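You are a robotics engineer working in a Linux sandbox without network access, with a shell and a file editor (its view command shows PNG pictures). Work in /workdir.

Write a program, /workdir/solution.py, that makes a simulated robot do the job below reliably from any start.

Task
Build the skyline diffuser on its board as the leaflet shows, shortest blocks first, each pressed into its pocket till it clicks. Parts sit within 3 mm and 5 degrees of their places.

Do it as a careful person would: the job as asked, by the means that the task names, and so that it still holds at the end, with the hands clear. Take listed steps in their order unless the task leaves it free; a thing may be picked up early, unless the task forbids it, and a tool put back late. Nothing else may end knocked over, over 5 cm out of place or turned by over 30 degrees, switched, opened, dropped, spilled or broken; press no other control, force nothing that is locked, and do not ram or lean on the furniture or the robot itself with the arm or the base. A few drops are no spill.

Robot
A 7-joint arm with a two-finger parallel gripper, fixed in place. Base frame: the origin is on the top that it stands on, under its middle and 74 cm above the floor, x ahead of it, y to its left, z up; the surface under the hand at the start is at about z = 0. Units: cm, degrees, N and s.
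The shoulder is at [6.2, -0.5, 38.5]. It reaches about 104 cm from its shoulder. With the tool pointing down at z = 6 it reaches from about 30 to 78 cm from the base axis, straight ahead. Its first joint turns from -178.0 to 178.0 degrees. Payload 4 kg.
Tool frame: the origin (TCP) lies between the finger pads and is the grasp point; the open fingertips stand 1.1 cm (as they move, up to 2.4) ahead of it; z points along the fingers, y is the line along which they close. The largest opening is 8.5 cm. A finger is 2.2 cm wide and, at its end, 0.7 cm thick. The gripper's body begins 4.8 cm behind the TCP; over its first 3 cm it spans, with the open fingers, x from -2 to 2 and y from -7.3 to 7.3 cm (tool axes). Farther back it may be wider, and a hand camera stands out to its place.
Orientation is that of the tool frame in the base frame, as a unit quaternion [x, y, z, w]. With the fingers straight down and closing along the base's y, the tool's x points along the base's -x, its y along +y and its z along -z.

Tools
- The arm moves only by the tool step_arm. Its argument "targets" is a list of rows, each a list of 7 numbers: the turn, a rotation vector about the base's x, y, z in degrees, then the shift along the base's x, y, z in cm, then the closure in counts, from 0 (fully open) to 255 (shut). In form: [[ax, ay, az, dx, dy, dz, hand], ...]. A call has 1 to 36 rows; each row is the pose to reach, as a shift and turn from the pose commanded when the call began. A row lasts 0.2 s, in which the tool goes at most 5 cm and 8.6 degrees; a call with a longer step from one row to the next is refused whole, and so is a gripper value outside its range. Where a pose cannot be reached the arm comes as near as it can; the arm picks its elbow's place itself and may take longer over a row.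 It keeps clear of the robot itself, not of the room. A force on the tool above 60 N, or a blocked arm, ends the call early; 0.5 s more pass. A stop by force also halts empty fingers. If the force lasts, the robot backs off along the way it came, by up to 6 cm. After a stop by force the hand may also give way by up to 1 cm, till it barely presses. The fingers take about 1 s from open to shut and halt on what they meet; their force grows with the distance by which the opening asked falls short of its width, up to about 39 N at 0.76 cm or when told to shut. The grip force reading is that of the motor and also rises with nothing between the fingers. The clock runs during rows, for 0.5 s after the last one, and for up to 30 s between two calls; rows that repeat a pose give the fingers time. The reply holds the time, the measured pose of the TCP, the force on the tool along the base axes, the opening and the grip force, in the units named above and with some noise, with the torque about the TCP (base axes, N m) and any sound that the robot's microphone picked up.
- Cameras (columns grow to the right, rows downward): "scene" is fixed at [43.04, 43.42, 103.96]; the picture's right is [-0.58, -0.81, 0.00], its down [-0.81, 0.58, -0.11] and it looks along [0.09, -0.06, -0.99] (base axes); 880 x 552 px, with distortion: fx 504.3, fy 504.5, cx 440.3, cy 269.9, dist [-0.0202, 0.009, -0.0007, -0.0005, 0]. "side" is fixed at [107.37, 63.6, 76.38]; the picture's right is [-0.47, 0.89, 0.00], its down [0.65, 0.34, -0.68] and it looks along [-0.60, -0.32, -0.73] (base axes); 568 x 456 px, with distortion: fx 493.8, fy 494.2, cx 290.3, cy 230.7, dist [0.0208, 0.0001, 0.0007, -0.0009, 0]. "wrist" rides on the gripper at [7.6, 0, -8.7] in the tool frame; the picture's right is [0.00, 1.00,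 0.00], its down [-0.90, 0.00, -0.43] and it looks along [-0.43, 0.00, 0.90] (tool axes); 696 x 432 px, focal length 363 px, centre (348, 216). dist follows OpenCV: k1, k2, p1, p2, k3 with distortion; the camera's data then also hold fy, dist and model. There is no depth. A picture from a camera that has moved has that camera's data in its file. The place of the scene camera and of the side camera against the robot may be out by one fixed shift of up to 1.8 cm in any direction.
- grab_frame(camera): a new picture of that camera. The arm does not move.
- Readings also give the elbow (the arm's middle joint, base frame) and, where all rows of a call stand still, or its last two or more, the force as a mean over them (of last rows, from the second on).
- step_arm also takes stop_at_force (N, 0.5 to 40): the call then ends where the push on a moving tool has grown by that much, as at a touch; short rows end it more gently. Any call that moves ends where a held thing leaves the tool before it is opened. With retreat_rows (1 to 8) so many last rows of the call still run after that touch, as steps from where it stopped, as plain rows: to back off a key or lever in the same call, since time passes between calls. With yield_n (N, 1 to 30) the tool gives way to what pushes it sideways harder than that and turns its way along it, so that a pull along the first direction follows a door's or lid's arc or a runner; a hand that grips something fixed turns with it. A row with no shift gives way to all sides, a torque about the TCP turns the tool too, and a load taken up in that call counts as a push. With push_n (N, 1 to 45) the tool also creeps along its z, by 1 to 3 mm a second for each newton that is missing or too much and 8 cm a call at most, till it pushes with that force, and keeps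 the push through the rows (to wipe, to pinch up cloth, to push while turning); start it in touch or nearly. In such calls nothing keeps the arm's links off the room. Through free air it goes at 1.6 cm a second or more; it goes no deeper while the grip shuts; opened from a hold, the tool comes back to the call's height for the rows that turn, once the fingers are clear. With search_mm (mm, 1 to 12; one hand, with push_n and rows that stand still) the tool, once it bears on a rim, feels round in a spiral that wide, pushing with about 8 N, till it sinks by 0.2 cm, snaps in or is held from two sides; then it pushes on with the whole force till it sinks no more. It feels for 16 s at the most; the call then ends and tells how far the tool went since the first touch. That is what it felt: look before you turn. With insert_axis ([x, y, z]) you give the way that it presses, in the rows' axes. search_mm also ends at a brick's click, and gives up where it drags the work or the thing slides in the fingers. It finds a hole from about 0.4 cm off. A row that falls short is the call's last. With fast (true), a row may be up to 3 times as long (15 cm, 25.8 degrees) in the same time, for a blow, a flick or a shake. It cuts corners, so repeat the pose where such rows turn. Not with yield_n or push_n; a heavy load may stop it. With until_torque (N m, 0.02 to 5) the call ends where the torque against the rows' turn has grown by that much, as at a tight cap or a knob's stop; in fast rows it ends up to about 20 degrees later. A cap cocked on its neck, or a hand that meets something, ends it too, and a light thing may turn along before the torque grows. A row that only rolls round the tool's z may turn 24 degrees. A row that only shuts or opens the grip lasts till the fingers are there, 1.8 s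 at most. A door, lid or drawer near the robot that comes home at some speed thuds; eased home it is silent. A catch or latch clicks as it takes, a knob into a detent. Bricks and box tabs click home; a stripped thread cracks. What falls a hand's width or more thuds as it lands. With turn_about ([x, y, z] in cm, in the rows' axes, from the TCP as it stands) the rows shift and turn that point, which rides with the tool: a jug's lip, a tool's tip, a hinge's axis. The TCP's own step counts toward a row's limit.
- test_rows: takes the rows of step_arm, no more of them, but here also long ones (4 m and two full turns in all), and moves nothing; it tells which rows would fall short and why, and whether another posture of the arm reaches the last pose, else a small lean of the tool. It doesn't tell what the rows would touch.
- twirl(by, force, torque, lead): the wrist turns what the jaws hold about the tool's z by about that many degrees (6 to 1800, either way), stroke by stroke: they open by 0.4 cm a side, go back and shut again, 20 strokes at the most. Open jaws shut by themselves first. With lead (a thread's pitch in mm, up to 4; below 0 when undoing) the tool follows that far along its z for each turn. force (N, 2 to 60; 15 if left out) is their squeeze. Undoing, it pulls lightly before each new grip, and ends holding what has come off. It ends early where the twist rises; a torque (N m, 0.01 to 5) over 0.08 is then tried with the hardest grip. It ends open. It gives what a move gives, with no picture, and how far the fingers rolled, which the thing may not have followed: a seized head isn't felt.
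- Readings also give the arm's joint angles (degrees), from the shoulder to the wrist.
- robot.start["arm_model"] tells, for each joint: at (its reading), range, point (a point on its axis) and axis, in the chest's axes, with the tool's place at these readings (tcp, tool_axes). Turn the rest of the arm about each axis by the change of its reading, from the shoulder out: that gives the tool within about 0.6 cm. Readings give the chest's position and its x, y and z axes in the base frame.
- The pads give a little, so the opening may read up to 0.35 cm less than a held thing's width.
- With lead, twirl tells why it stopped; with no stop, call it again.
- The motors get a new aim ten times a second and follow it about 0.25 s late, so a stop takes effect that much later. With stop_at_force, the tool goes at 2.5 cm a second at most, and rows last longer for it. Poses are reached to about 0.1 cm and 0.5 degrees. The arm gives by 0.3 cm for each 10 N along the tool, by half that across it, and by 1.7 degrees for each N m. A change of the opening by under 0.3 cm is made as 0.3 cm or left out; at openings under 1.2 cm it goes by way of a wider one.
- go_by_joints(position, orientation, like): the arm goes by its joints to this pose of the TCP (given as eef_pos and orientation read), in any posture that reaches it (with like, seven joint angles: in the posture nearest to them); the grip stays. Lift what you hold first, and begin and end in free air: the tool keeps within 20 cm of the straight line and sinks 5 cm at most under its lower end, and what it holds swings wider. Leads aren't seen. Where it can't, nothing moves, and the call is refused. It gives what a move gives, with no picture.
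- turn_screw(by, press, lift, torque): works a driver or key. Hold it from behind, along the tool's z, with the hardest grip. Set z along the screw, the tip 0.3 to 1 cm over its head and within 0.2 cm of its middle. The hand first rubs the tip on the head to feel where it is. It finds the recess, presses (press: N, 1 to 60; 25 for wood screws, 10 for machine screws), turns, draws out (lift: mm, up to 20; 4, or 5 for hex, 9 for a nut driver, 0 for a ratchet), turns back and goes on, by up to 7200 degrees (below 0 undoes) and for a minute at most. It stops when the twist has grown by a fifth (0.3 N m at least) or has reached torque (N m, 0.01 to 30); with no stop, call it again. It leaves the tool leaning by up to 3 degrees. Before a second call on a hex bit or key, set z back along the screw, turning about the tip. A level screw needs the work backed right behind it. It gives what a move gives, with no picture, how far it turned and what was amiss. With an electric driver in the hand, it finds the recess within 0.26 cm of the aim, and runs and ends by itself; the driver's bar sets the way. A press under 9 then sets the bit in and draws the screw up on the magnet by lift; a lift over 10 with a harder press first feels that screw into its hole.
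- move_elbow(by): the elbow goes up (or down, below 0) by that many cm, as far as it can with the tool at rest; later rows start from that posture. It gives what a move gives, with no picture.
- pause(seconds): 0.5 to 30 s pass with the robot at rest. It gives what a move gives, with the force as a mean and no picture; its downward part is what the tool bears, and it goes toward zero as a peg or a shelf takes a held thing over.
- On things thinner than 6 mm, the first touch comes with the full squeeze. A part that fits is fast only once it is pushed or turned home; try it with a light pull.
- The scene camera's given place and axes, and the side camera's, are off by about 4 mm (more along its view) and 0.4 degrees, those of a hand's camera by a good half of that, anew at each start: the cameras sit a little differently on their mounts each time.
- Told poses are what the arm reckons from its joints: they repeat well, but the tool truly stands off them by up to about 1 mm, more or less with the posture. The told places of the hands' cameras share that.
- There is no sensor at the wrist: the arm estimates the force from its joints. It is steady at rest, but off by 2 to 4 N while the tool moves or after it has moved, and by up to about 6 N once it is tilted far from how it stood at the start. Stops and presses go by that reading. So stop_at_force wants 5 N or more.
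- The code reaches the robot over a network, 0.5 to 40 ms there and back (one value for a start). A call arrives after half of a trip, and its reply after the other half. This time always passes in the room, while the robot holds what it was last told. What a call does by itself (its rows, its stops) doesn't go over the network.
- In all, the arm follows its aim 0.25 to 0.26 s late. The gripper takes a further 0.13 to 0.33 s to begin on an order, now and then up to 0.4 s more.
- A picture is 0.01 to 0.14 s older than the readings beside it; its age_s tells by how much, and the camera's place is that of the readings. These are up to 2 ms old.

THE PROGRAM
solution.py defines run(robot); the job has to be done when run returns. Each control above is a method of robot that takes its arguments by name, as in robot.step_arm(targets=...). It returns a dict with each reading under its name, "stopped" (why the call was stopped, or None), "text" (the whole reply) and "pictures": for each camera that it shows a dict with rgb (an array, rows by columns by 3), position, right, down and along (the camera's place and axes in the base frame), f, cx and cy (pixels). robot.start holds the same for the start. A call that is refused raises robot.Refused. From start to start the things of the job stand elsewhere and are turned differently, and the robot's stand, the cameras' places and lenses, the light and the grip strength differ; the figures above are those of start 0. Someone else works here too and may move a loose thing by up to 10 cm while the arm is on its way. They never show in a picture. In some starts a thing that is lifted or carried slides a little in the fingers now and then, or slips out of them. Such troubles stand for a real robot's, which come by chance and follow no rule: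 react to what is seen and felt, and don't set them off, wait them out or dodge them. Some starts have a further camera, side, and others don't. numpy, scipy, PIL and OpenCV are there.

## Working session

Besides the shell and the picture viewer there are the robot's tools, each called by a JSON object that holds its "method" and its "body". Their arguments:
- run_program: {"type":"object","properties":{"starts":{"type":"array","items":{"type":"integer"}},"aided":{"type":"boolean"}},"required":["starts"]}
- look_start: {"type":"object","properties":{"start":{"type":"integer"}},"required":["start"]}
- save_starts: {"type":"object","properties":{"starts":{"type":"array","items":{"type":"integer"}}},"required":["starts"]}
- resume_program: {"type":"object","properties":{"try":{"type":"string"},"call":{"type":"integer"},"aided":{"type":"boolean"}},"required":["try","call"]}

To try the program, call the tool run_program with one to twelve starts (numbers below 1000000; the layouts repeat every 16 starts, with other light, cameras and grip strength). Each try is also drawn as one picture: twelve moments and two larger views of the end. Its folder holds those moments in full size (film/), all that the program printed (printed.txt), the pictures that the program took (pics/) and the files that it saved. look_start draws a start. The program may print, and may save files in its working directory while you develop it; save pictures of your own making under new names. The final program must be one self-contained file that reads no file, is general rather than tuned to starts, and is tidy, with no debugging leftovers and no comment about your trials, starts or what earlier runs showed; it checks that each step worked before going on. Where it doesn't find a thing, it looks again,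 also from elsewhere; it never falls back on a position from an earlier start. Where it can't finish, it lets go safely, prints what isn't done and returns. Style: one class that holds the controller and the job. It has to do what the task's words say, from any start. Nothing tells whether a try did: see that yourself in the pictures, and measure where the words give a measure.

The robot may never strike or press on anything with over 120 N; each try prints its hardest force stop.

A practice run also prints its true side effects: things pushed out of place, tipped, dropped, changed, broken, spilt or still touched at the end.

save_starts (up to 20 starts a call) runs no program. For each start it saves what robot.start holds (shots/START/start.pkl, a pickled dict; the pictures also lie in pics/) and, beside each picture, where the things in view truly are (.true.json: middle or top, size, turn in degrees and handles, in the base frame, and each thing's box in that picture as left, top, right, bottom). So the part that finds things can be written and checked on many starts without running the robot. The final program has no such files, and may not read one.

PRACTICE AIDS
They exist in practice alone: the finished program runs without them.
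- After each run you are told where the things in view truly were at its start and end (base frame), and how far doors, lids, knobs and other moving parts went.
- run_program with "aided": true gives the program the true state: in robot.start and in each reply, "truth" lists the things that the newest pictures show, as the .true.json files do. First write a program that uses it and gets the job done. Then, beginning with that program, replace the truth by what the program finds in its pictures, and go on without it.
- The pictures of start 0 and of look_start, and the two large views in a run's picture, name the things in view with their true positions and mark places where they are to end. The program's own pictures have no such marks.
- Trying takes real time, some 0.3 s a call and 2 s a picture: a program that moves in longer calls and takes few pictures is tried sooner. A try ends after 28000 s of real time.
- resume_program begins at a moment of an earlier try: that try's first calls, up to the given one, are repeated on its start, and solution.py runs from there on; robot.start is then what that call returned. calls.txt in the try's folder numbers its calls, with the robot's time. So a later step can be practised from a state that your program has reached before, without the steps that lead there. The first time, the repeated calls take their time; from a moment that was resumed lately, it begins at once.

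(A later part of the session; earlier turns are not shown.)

View /workdir/v/a.png

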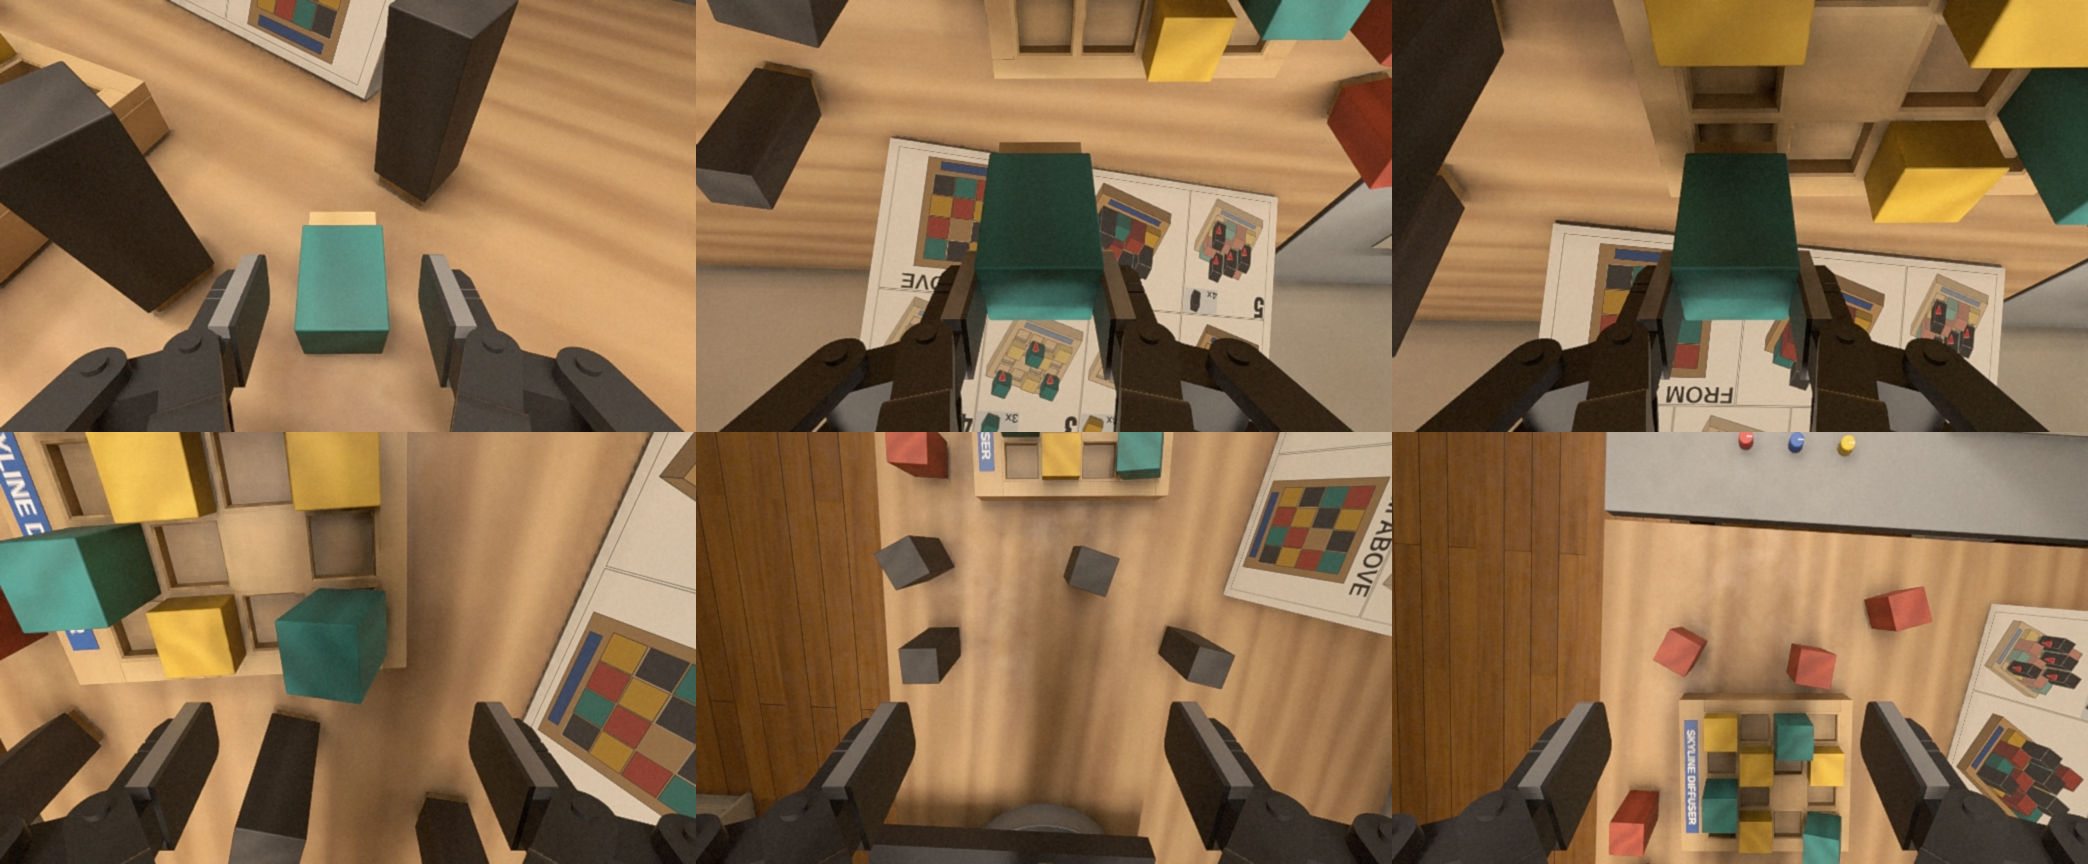

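```bash
cd /workdir && ls && wc -l src/* && cat src/1_head.py src/2_robot.py
```

```text
a.txt
b.py
b.txt
base.txt
calls.py
dev.py
dump.py
ed.py
m2.py
main.py
mk.sh
mock.py
mont.py
pics
runs
sheets.pkl
shots
solution.py
src
src_v1
start0
t.py
t1.py
t10.py
t11.py
t12.py
t13.py
t14.py
t15.py
t16.py
t2.py
t3.py
t4.py
t5.py
t6.py
t7.py
t8.py
t9.py
tail.txt
v
  173 src/1_head.py
  284 src/2_robot.py
  392 src/3_see.py
  127 src/4_survey.py
  119 src/5_plan.py
  263 src/6_job.py
 1358 total
"""Builds the skyline diffuser: every block goes into the pocket that the leaflet's map gives it.

The wrist camera is calibrated on the board. Board, leaflet and blocks are found by their colours
and then fitted by their edges. Grips and ways are planned against a box model of hand and table.
Units are cm, degrees and N; a pose is a 4x4 matrix, and a box is a pair (pose, half sizes).
"""
import itertools
from types import SimpleNamespace as Record

import cv2
import numpy as np
from numpy.linalg import inv, norm
from scipy.optimize import linear_sum_assignment
from scipy.spatial.transform import Rotation

# The kit. A block's frame lies under the middle of its foot; the board's has y away from the label.
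HEIGHT = {"yellow": 3.5, "teal": 6.0, "red": 8.5, "black": 11.0}
COUNT = {"yellow": 4, "teal": 3, "red": 4, "black": 4}
HALF, FOOT_HALF, FOOT = 1.9, 1.62, 1.1
BOARD_X, BOARD_Y, BOARD_TOP = 9.4, 10.2, 4.4
POCKET_HALF, POCKET_LIP, POCKET_FLOOR = 1.69, 4.2, 3.3
POCKETS = {(row, col): (4.0 * col - 6.0, 6.8 - 4.0 * row)
           for row in range(4) for col in range(4) if (row, col) != (1, 2)}
LABEL_X, LABEL_Y = (-7.0, 7.0), (-9.6, -8.0)
SHEET_HALF, SHEET_LENGTH, SHEET_LEAN = 21.1, 30.7, 60.0
MAP_MIDDLE, MAP_SCALE = (12.75, 6.6), 0.515

# The robot.
DOWN = np.diag([-1.0, 1.0, -1.0, 1.0])
PLATE = (-10.0, 11.9), (-13.5, 22.0), (0.0, 10.3)
JOINT_LOW = np.array([-170.0, 2.0, -170.0, 14.0, -160.0, -110.0, -160.0])
JOINT_HIGH = np.array([170.0, 115.0, 170.0, 141.0, 160.0, 110.0, 160.0])
FULL_GAP, WIDE_GAP, NARROW_GAP, GRIP_GAP = 8.5, 5.4, 4.6, 2 * HALF
GUARD_FORCE = 9.0
GIVE = 0.027  # cm of aim per N of push across the tool; twice that along it
AGILITY = 0.05  # the least singular value of the Jacobian that the arm should keep
PATIENCE = 36
REGRIP = 3.0  # what a second grip costs; a lean of 40 degrees costs 1

# How far a fitted pose may be expected to change: three shifts and three turns.
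ON_TABLE = np.array([1.0, 1.0, 0.03, 0.05, 0.05, 10.0])
IN_HAND = np.array([0.6, 0.08, 0.6, 0.02, 6.0, 0.02])
ACROSS_PADS = np.array([0.6, 0.08, 0.6, 0.02, 0.02, 0.02])
ANY_WAY = np.array([1.0, 1.0, 1.0, 10.0, 10.0, 10.0])
ON_MOUNT = np.array([0.3, 0.3, 0.6, 0.4, 0.4, 0.4])


def turn(axis, degrees):
    angle = np.radians(np.asarray(degrees, float))
    i, j = {"x": (1, 2), "y": (2, 0), "z": (0, 1)}[axis]
    pose = np.tile(np.eye(4), angle.shape + (1, 1))
    pose[..., i, i] = pose[..., j, j] = np.cos(angle)
    pose[..., j, i], pose[..., i, j] = np.sin(angle), -np.sin(angle)
    return pose


QUARTERS = turn("z", np.arange(0, 360, 90))


def shift(x, y, z):
    offset = np.stack(np.broadcast_arrays(x, y, z), -1)
    pose = np.tile(np.eye(4), offset.shape[:-1] + (1, 1))
    pose[..., :3, 3] = offset
    return pose


def twist(change):
    """The pose for three shifts and a rotation vector."""
    pose = shift(change[..., 0], change[..., 1], change[..., 2])
    pose[..., :3, :3] = Rotation.from_rotvec(change[..., 3:], degrees=True).as_matrix()
    return pose


def difference(start, end):
    """Shift and rotation vector from one pose to another, in the base's axes."""
    rotation = Rotation.from_matrix(end[:3, :3] @ start[:3, :3].T)
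    return end[:3, 3] - start[:3, 3], rotation.as_rotvec(degrees=True)


def carry(pose, points):
    return np.asarray(points, float) @ np.swapaxes(pose[..., :3, :3], -1, -2) + pose[..., None, :3, 3]


def grid(*axes):
    return np.array(list(itertools.product(*axes)), float)


def ramp(value, width):
    return np.clip(0.5 + value / width, 0, 1)


def box(frame, xs, ys, zs):
    ends = np.array([xs, ys, zs], float)
    return frame @ shift(*ends.mean(1)), np.abs(ends[:, 1] - ends[:, 0]) / 2


def grown(boxes, margin):
    return [(pose, half + margin) for pose, half in boxes]


def corners(solid):
    return carry(solid[0], grid(*[(-1, 1)] * 3) * solid[1])


def distance_to(points, boxes):
    """Distances from points (..., 3) to boxes, as (..., box)."""
    poses, halves = map(np.array, zip(*boxes))
    axes = poses[:, :3, :3].transpose(1, 0, 2).reshape(3, -1)
    origins = np.einsum("ki,kij->kj", poses[:, :3, 3], poses[:, :3, :3])
    local = (points @ axes).reshape(points.shape[:-1] + (-1, 3)) - origins
    return norm(np.maximum(np.abs(local) - halves, 0), axis=-1)


def clearance(frames, parts, obstacles, enough=1.0):
    """For each frame, the least gap between its boxes and the obstacles (by separating axes)."""
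    part_poses, part_halves = map(np.array, zip(*parts))
    poses, halves = map(np.array, zip(*obstacles))
    least = np.full(len(frames), float(enough))
    for first in range(0, len(frames), 500):
        placed = frames[first:first + 500, None] @ part_poses
        apart = distance_to(placed[..., :3, 3], obstacles) - norm(part_halves, axis=1)[:, None]
        n, m, k = np.nonzero(apart < enough)
        relative = inv(poses)[k] @ placed[n, m]
        own = relative[:, :3, :3].transpose(0, 2, 1)
        other = np.broadcast_to(np.eye(3), own.shape)
        axes = np.concatenate([other, own, np.cross(other[:, :, None], own[:, None]).reshape(-1, 9, 3)], 1)
        length = norm(axes, axis=2)
        gaps = (np.abs(axes @ relative[:, :3, 3:]) - np.abs(axes) @ halves[k][:, :, None]
                - np.abs(axes @ relative[:, :3, :3]) @ part_halves[m][:, :, None])[..., 0]
        gaps = np.where(length > 1e-3, gaps / np.maximum(length, 1e-3), -np.inf)
        np.minimum.at(least, first + n, gaps.max(1))
    return least


def hidden(eye, points, boxes):
    """Which points the boxes hide from the eye."""
    poses, halves = map(np.array, zip(*boxes))
    start = carry(inv(poses), [eye])
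    ray = carry(inv(poses), points) - start
    ray[np.abs(ray) < 1e-9] = 1e-9
    low, high = (-halves[:, None] - start) / ray, (halves[:, None] - start) / ray
    enter, leave = np.minimum(low, high).max(2), np.maximum(low, high).min(2)
    return ((enter < leave) & (enter < 1) & (leave > 0)).any(0)


def sample(image, pixels):
    """Image values at pixels (rows, columns, 2); zero outside."""
    pixels = np.clip(pixels, -9999, 9999).astype(np.float32)
    return np.concatenate([cv2.remap(image, pixels[i:i + 30000], None, cv2.INTER_LINEAR)
                           for i in range(0, len(pixels), 30000)])


def edges_of(solid, paint, spacing=0.35):
    """Points along a box's edges, with each edge's direction and its faces' normals, scaled by their widths."""
    pose, half = solid
    axes, found = pose[:3, :3].T, []
    flat = half[2] == 0
    for i, j, k in ((0, 1, 2), (1, 0, 2)) + (() if flat else ((2, 0, 1),)):
        steps = np.linspace(0.35 - half[i], half[i] - 0.35, max(2, int(2 * half[i] / spacing)))
        for a, b in itertools.product((-1, 1), (1,) if flat else (-1, 1)):
            points = pose[:3, 3] + steps[:, None] * axes[i] + a * half[j] * axes[j] + b * half[k] * axes[k]
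            found.append(Record(points=points, along=axes[i], middle=pose[:3, 3], paint=paint,
                                faces=np.array([-2 * half[j] * axes[k] if flat else 2 * a * half[k] * axes[j],
                                                2 * b * half[j] * axes[k]])))
    return found


def patch(paint, points, weight, normal=(0, 0, 1)):
    """Surface points that speak for a pose (against it, with a weight below 0) where they show a paint."""
    return Record(paint=paint, points=points, weights=np.full(len(points), weight / len(points)),
                  normals=np.tile(np.array(normal, float), (len(points), 1)))


class DiffuserBuilder:
    """The robot's controller and the job. A step that goes wrong raises RuntimeError and is planned anew."""

    def __init__(self, robot):
        self.robot = robot
        self.reading = robot.start
        self.closure = 0
        self.clicked = False
        self.random = np.random.default_rng(0)
        arm = robot.start["arm_model"]
        points = np.array(arm["point"] + [arm["tcp"]]) + robot.start["chest position"]
        self.shoulder = np.array([*points[0, :2], points[1, 2]])
        self.links = norm(points[[3, 5, 7]] - points[[1, 3, 5]], axis=1)
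        self.lens = inv(self.tool) @ self.camera_pose(robot.start["pictures"]["wrist"])
        self.mount = np.eye(4)
        self.wood = None
        self.board = self.sheet = self.held = self.grip = None
        self.blocks = []
        self.colours = {}
        self.table_points = [(0.0, 0.0)]
        self.attempted, self.failed_poses = None, []
        self.doubtful, self.jammed = [], []

    # ---------------------------------------------------------------- the arm and the hand

    @property
    def tool(self):
        pose = shift(*self.reading["eef_pos"])
        pose[:3, :3] = Rotation.from_quat(self.reading["orientation"]).as_matrix()
        return pose

    @property
    def joints(self):
        return np.array(self.reading["joint angles"])

    def bearing(self, point):
        return np.degrees(np.arctan2(point[..., 1] - self.shoulder[1], point[..., 0] - self.shoulder[0]))

    def chain(self, joints):
        """For each posture, the frames of the seven joints; the last lies at the TCP."""
        frames = [shift(*self.shoulder) @ turn("z", joints[:, 0])]
        for i, link in enumerate(self.links):
            frames.append(frames[-1] @ turn("y", joints[:, 2 * i + 1]))
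            frames.append(frames[-1] @ shift(0, 0, link) @ turn("z", -joints[:, 2 * i + 2]))
        return np.stack(frames, 1)

    def forward(self, joints):
        return self.chain(joints)[:, -1] @ turn("z", 180)

    def jacobian(self, joints):
        """How the tool shifts, in metres, and turns for a radian about each joint's axis."""
        frames = self.chain(joints)
        axes = np.where(np.arange(7)[:, None] % 2, frames[..., :3, 1], frames[..., :3, 2])
        levers = (frames[:, -1:, :3, 3] - frames[..., :3, 3]) / 100
        return np.concatenate([np.cross(axes, levers), axes], 2).transpose(0, 2, 1)

    def agility(self, joints):
        return np.linalg.svd(self.jacobian(joints), compute_uv=False)[:, -1]

    def inverse(self, poses, near=None):
        """Joint angles with the elbow up, and whether they lie well within the arm's limits."""
        upper, fore, hand = self.links
        wrist = poses[:, :3, 3] - hand * poses[:, :3, 2]
        out, up = norm((wrist - self.shoulder)[:, :2], axis=1), wrist[:, 2] - self.shoulder[2]
        bend = np.arccos(np.clip((out ** 2 + up ** 2 - upper ** 2 - fore ** 2) / (2 * upper * fore), -1, 1))
        lean = np.degrees(np.arctan2(out, up) - np.arctan2(fore * np.sin(bend), upper + fore * np.cos(bend)))
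        swing, bend = self.bearing(wrist), np.degrees(bend)
        rest = turn("y", -lean - bend) @ turn("z", -swing) @ poses @ turn("z", 180)
        pitch = np.degrees(np.arccos(np.clip(rest[:, 2, 2], -1, 1)))
        roll = np.where(pitch < 3, 0, np.degrees(np.arctan2(rest[:, 1, 2], rest[:, 0, 2])))
        spin = np.degrees(np.arctan2(rest[:, 1, 0] - rest[:, 0, 1], rest[:, 0, 0] + rest[:, 1, 1])) - roll
        both = np.array([[swing, lean, 0 * lean, bend, flip - roll, sign * pitch, flip - spin]
                         for flip, sign in ((0, 1), (180, -1))]).transpose(0, 2, 1)
        both = (both + 180) % 360 - 180
        fits = ((both >= JOINT_LOW) & (both <= JOINT_HIGH)).all(2)
        if near is None:
            pick = np.argmin(np.abs(both[..., 4]) + 0.5 * np.abs(both[..., 6]) + 1000 * ~fits, axis=0)
        else:
            pick = np.argmin(np.abs(both - near).sum(2), axis=0)
        every = np.arange(len(poses))
        return both[pick, every], fits[pick, every]

    @staticmethod
    def fingertip(gap):
        """How far the fingertips stand ahead of the TCP; they swing forward as they close."""
        return np.sqrt(5.75 ** 2 - (gap / 2 - 0.57) ** 2) - 3.3

    def finger_boxes(self, gap):
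        half, tip = gap / 2, self.fingertip(gap)
        parts = [(1.1, half, half + 0.75, tip - 3.75, tip),
                 (1.0, half, half + 1.45, tip - 3.75, tip - 0.6),
                 (1.4, half, half + 2.4, tip - 5.0, tip - 3.6),
                 (1.4, half, half + 3.5, tip - 7.0, tip - 4.2),
                 (2.0, half, half + 1.4, -8.5, tip - 5.2),
                 (1.4, 3.0, max(7.1, half + 3.3), -9.8, tip - 7.0)]
        boxes = [box(np.eye(4), (-x, x), (side * y0, side * y1), (z0, z1))
                 for x, y0, y1, z0, z1 in parts for side in (-1, 1)]
        return boxes + [box(np.eye(4), (-2.0, 2.0), (-4.3, 4.3), (-10.5, -4.8))]

    def hand_boxes(self, gap):
        """Fingers, then the gripper's body, the box at its back, both cameras and the wrist."""
        parts = [((-3.8, 3.8), 3.8, (-27.0, -10.3)), ((-5.6, -3.2), 1.9, (-12.5, -8.4)),
                 ((3.8, 10.3), 1.6, (-13.0, -8.2)), ((3.8, 8.2), 4.9, (-17.4, -14.0)),
                 ((-5.5, 5.5), 5.5, (-36.5, -26.0))]
        return self.finger_boxes(gap) + grown([box(np.eye(4), xs, (-y, y), zs) for xs, y, zs in parts], 0.3)

    def take_reading(self, reply):
        self.reading = reply
        heard = str(reply.get("heard", ""))
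        if "snap" in heard or "pop" in heard:
            self.clicked = heard.rfind("snap") > heard.rfind("pop")
        if self.held:
            self.held.pose = self.tool @ inv(self.grip)
            if reply["finger_gap"] < GRIP_GAP - 0.6 or "left the" in (reply["stopped"] or ""):
                colour, self.held = self.held.colour, None
                self.blocks = [block for block in self.blocks if block.state != "held"]
                raise RuntimeError(f"the {colour} block slipped out of the fingers")

    def step(self, rows, **options):
        targets = [[*map(float, row), self.closure] for row in rows]
        self.take_reading(self.robot.step_arm(targets=targets, **options))

    def move(self, goal, guard=None):
        """Moves the tool in a straight line. Returns False if it met something on the way."""
        offset, rotation = difference(self.tool, goal)
        count = int(np.clip(np.ceil(max(norm(offset) / (0.5 if guard else 2.5), norm(rotation) / 5)), 1, 35))
        rows = [np.r_[rotation, offset] * min(1, i / count) for i in range(1, count + 2)]
        self.step(rows, **({"stop_at_force": guard} if guard else {}))
        offset, rotation = difference(self.tool, goal)
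        return not self.reading["stopped"] and norm(offset) < 0.5 and norm(rotation) < 2

    def reach(self, goal, guard=GUARD_FORCE):
        if not self.move(goal, guard):
            raise RuntimeError(f"the hand stopped short of its goal: {self.reading['stopped']}")

    def settle(self, goal):
        """Takes out what a move has left of the way to the goal."""
        for _ in range(2):
            offset, rotation = difference(self.tool, goal)
            if norm(offset) > 0.05 or norm(rotation) > 0.2:
                self.move(goal)

    def rise(self, by):
        """Goes straight up, as far as the arm reaches."""
        steps = shift(0, 0, np.linspace(0, by, 9)) @ self.tool
        bends = self.inverse(steps)[0][:, 3]
        self.move(steps[max(1, np.argmin(np.r_[bends[1:] > 8, False]))])

    def press(self, force):
        """Presses straight down with about that force, by aiming past the touch by what the arm gives, and lets off."""
        start, push = self.tool, np.array([0, 0, -force])
        stroke = GIVE * (push + start[:3, 2] * (start[:3, 2] @ push))
        self.step([np.r_[0, 0, 0, stroke * min(1, i / 7)] for i in range(1, 11)])
        if not self.reading["stopped"]:
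            back = self.tool[:3, 3] - start[:3, 3] - stroke
            self.step([np.r_[0, 0, 0, back * min(1, i / 3)] for i in range(1, 5)])

    def set_gap(self, gap):
        self.closure = 255 if gap == 0 else int(np.clip(round((8.52 - gap) / 0.0334), 0, 255))
        self.step(np.zeros((3, 6)))

    def follow(self, postures):
        """Goes from posture to posture by the joints or, where the arm declines that, in short straight moves."""
        for posture, pose in zip(postures, self.forward(postures)):
            try:
                orientation = Rotation.from_matrix(pose[:3, :3]).as_quat()
                self.take_reading(self.robot.go_by_joints(position=pose[:3, 3].tolist(),
                                                          orientation=orientation.tolist(), like=posture.tolist()))
            except self.robot.Refused:
                for between in self.forward(np.linspace(self.joints, posture, 4))[1:]:
                    self.reach(between, guard=None)
            if self.reading["stopped"]:
                raise RuntimeError(f"the arm was stopped on its way: {self.reading['stopped']}")

    def ways(self, start, end, count):
        """Lists of so many postures from start to end. Few keep the TCP on a line and lead the wrist round its
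        singularity; many make a random detour."""
        ends = self.forward(np.array([start, end]))[:, :3, 3]
        half = start[5] / (start[5] - end[5]) if start[5] * end[5] < 0 else 0.5
        middle = start + half * (end - start)
        detours = grid([0], [0], [0], [0], np.array([0, -0.5, -1]) * middle[4], [0, 25, -25], [0])
        if count > 5:
            detours = self.random.normal(size=(60, 7)) * np.outer(np.linspace(0.3, 1, 60), (40, 25, 0, 30, 60, 50, 0))
        for detour in detours if count > 2 else detours[:1]:
            knots = np.c_[[start, middle + detour, end], [ends[0], ends[0] + half * (ends[1] - ends[0]), ends[1]]]
            knots = np.array([np.interp(np.linspace(0, 2, count), range(3), column) for column in knots.T]).T
            postures, line = knots[:, :7], knots[:, 7:]
            for _ in range(6 if 2 < count <= 5 else 0):
                miss = (line - self.forward(postures)[:, :3, 3]) / 100
                steps = np.linalg.pinv(self.jacobian(postures)[:, :3, [0, 1, 3]], 0.1) @ miss[..., None]
                postures[:, [0, 1, 3]] += np.clip(np.degrees(steps[..., 0]), -12, 12)
            if (postures[1:] > JOINT_LOW - 4).all() and (postures[1:] < JOINT_HIGH + 4).all():
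                yield postures

    def is_free(self, postures, parts, obstacles):
        """Whether the arm can pass through these postures with the tool near straight lines and its parts clear."""
        path = np.linspace(postures[:-1], postures[1:], 25, axis=1).reshape(-1, 7)
        poses, agility = self.forward(path), self.agility(path)
        points = poses[:, :3, 3].reshape(-1, 25, 3)
        stray = points - np.linspace(points[:, 0], points[:, -1], 25, axis=1)
        if (norm(stray, axis=2).max() > 8 or stray[..., 2].min() < -3.5
                or agility.min() < min(AGILITY, agility[0], agility[-1]) - 0.002):
            return False
        room = clearance(poses, parts, self.room_boxes())
        return room.min() > min(room[0], room[-1]) - 0.2 and clearance(poses, parts, obstacles).min() > 0.9

    def plan_way(self, goal, posture):
        """How far to lift the tool and the goal so as to pass over all that may stand on the table, and the way."""
        parts = self.hand_boxes(self.reading["finger_gap"]) + self.load_boxes(np.eye(4))
        obstacles = self.kit_boxes() + [box(np.eye(4), (-200, 200), (-200, 200), (0, max(HEIGHT.values())))]
        ends = np.array([self.tool, goal])
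        lowest = np.array([min(corners((end @ pose, half))[:, 2].min() for pose, half in parts) for end in ends])
        for count, highest in ((2, 18), (3, 19), (5, 28), (7, 42)):
            for level in np.arange(12.5, highest, 1.5 if count == 2 else 3):
                lifts = np.maximum(level - lowest, 0)
                lifted = shift(0, 0, lifts) @ ends
                joints, fits = self.inverse(lifted, np.array([self.joints, posture]))
                start = joints[0] if lifts[0] > 0.3 else self.joints
                if fits[1] and start[3] > 8 and clearance(lifted, parts, obstacles).min() > 0.9:
                    for postures in self.ways(start, joints[1], count):
                        if self.is_free(postures, parts, obstacles):
                            return lifts, postures[1:]
        raise RuntimeError("there is no free way for the arm")

    def travel(self, goal):
        """Goes up, across and to the goal or straight above it."""
        posture = self.inverse(goal[None])[0][0]
        for _ in range(3):
            lifts, postures = self.plan_way(goal, posture)
            if lifts[0] <= 0.3:
                break
            self.reach(shift(0, 0, lifts[0]) @ self.tool, guard=None)
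        self.follow(postures)
        self.move(shift(0, 0, lifts[1]) @ goal)

    # ---------------------------------------------------------------- the model of the table

    def seat(self, cell):
        return self.board.pose @ shift(*POCKETS[cell], POCKET_FLOOR)

    def in_state(self, *states):
        return [block for block in self.blocks if block.state in states]

    def set_board(self, pose):
        self.board.pose = pose
        for block in self.in_state("set", "seated"):
            block.pose = self.seat(block.cell)

    @staticmethod
    def block_boxes(colour, pose):
        """The painted body and the bare foot."""
        return [box(pose, (-HALF, HALF), (-HALF, HALF), (FOOT, HEIGHT[colour])),
                box(pose, (-FOOT_HALF, FOOT_HALF), (-FOOT_HALF, FOOT_HALF), (0, FOOT))]

    def board_box(self, top=BOARD_TOP):
        return box(self.board.pose, (-BOARD_X, BOARD_X), (-BOARD_Y, BOARD_Y), (0, top))

    def room_boxes(self):
        """The robot's stand, the leaflet, and all that lies behind the leaflet, where a wall may be."""
        boxes = [box(np.eye(4), *PLATE), box(shift(*self.shoulder[:2], 0), (-7, 7), (-7, 7), (0, 48))]
        if self.sheet:
            face = self.sheet.pose @ turn("x", SHEET_LEAN)
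            boxes += grown([box(face, (-SHEET_HALF, SHEET_HALF), (0, SHEET_LENGTH), (-6, 0))], 0.8)
            depth = SHEET_LENGTH * np.cos(np.radians(SHEET_LEAN))
            boxes.append(box(self.sheet.pose, (-45, 45), (depth + 2, depth + 60), (0, 150)))
        return boxes

    def boxes_of(self, states, without, margin):
        return [part for block in self.in_state(*states) if not any(block is other for other in without)
                for part in grown(self.block_boxes(block.colour, block.pose), margin)]

    def loose_boxes(self, *without):
        return self.boxes_of(["loose"], without, 0.25)

    def load_boxes(self, tool):
        """The held block, if there is one, with the tool at that pose."""
        return self.block_boxes(self.held.colour, tool @ inv(self.grip)) if self.held else []

    def kit_boxes(self, *without):
        table = [box(np.eye(4), (-200, 200), (-200, 200), (-20, 0.2))] + grown([self.board_box()], 0.15)
        return table + self.loose_boxes(*without) + self.boxes_of(["set", "seated"], without, 0.12)

    def obstacles(self, *without):
        return self.room_boxes() + self.kit_boxes(*without)
```

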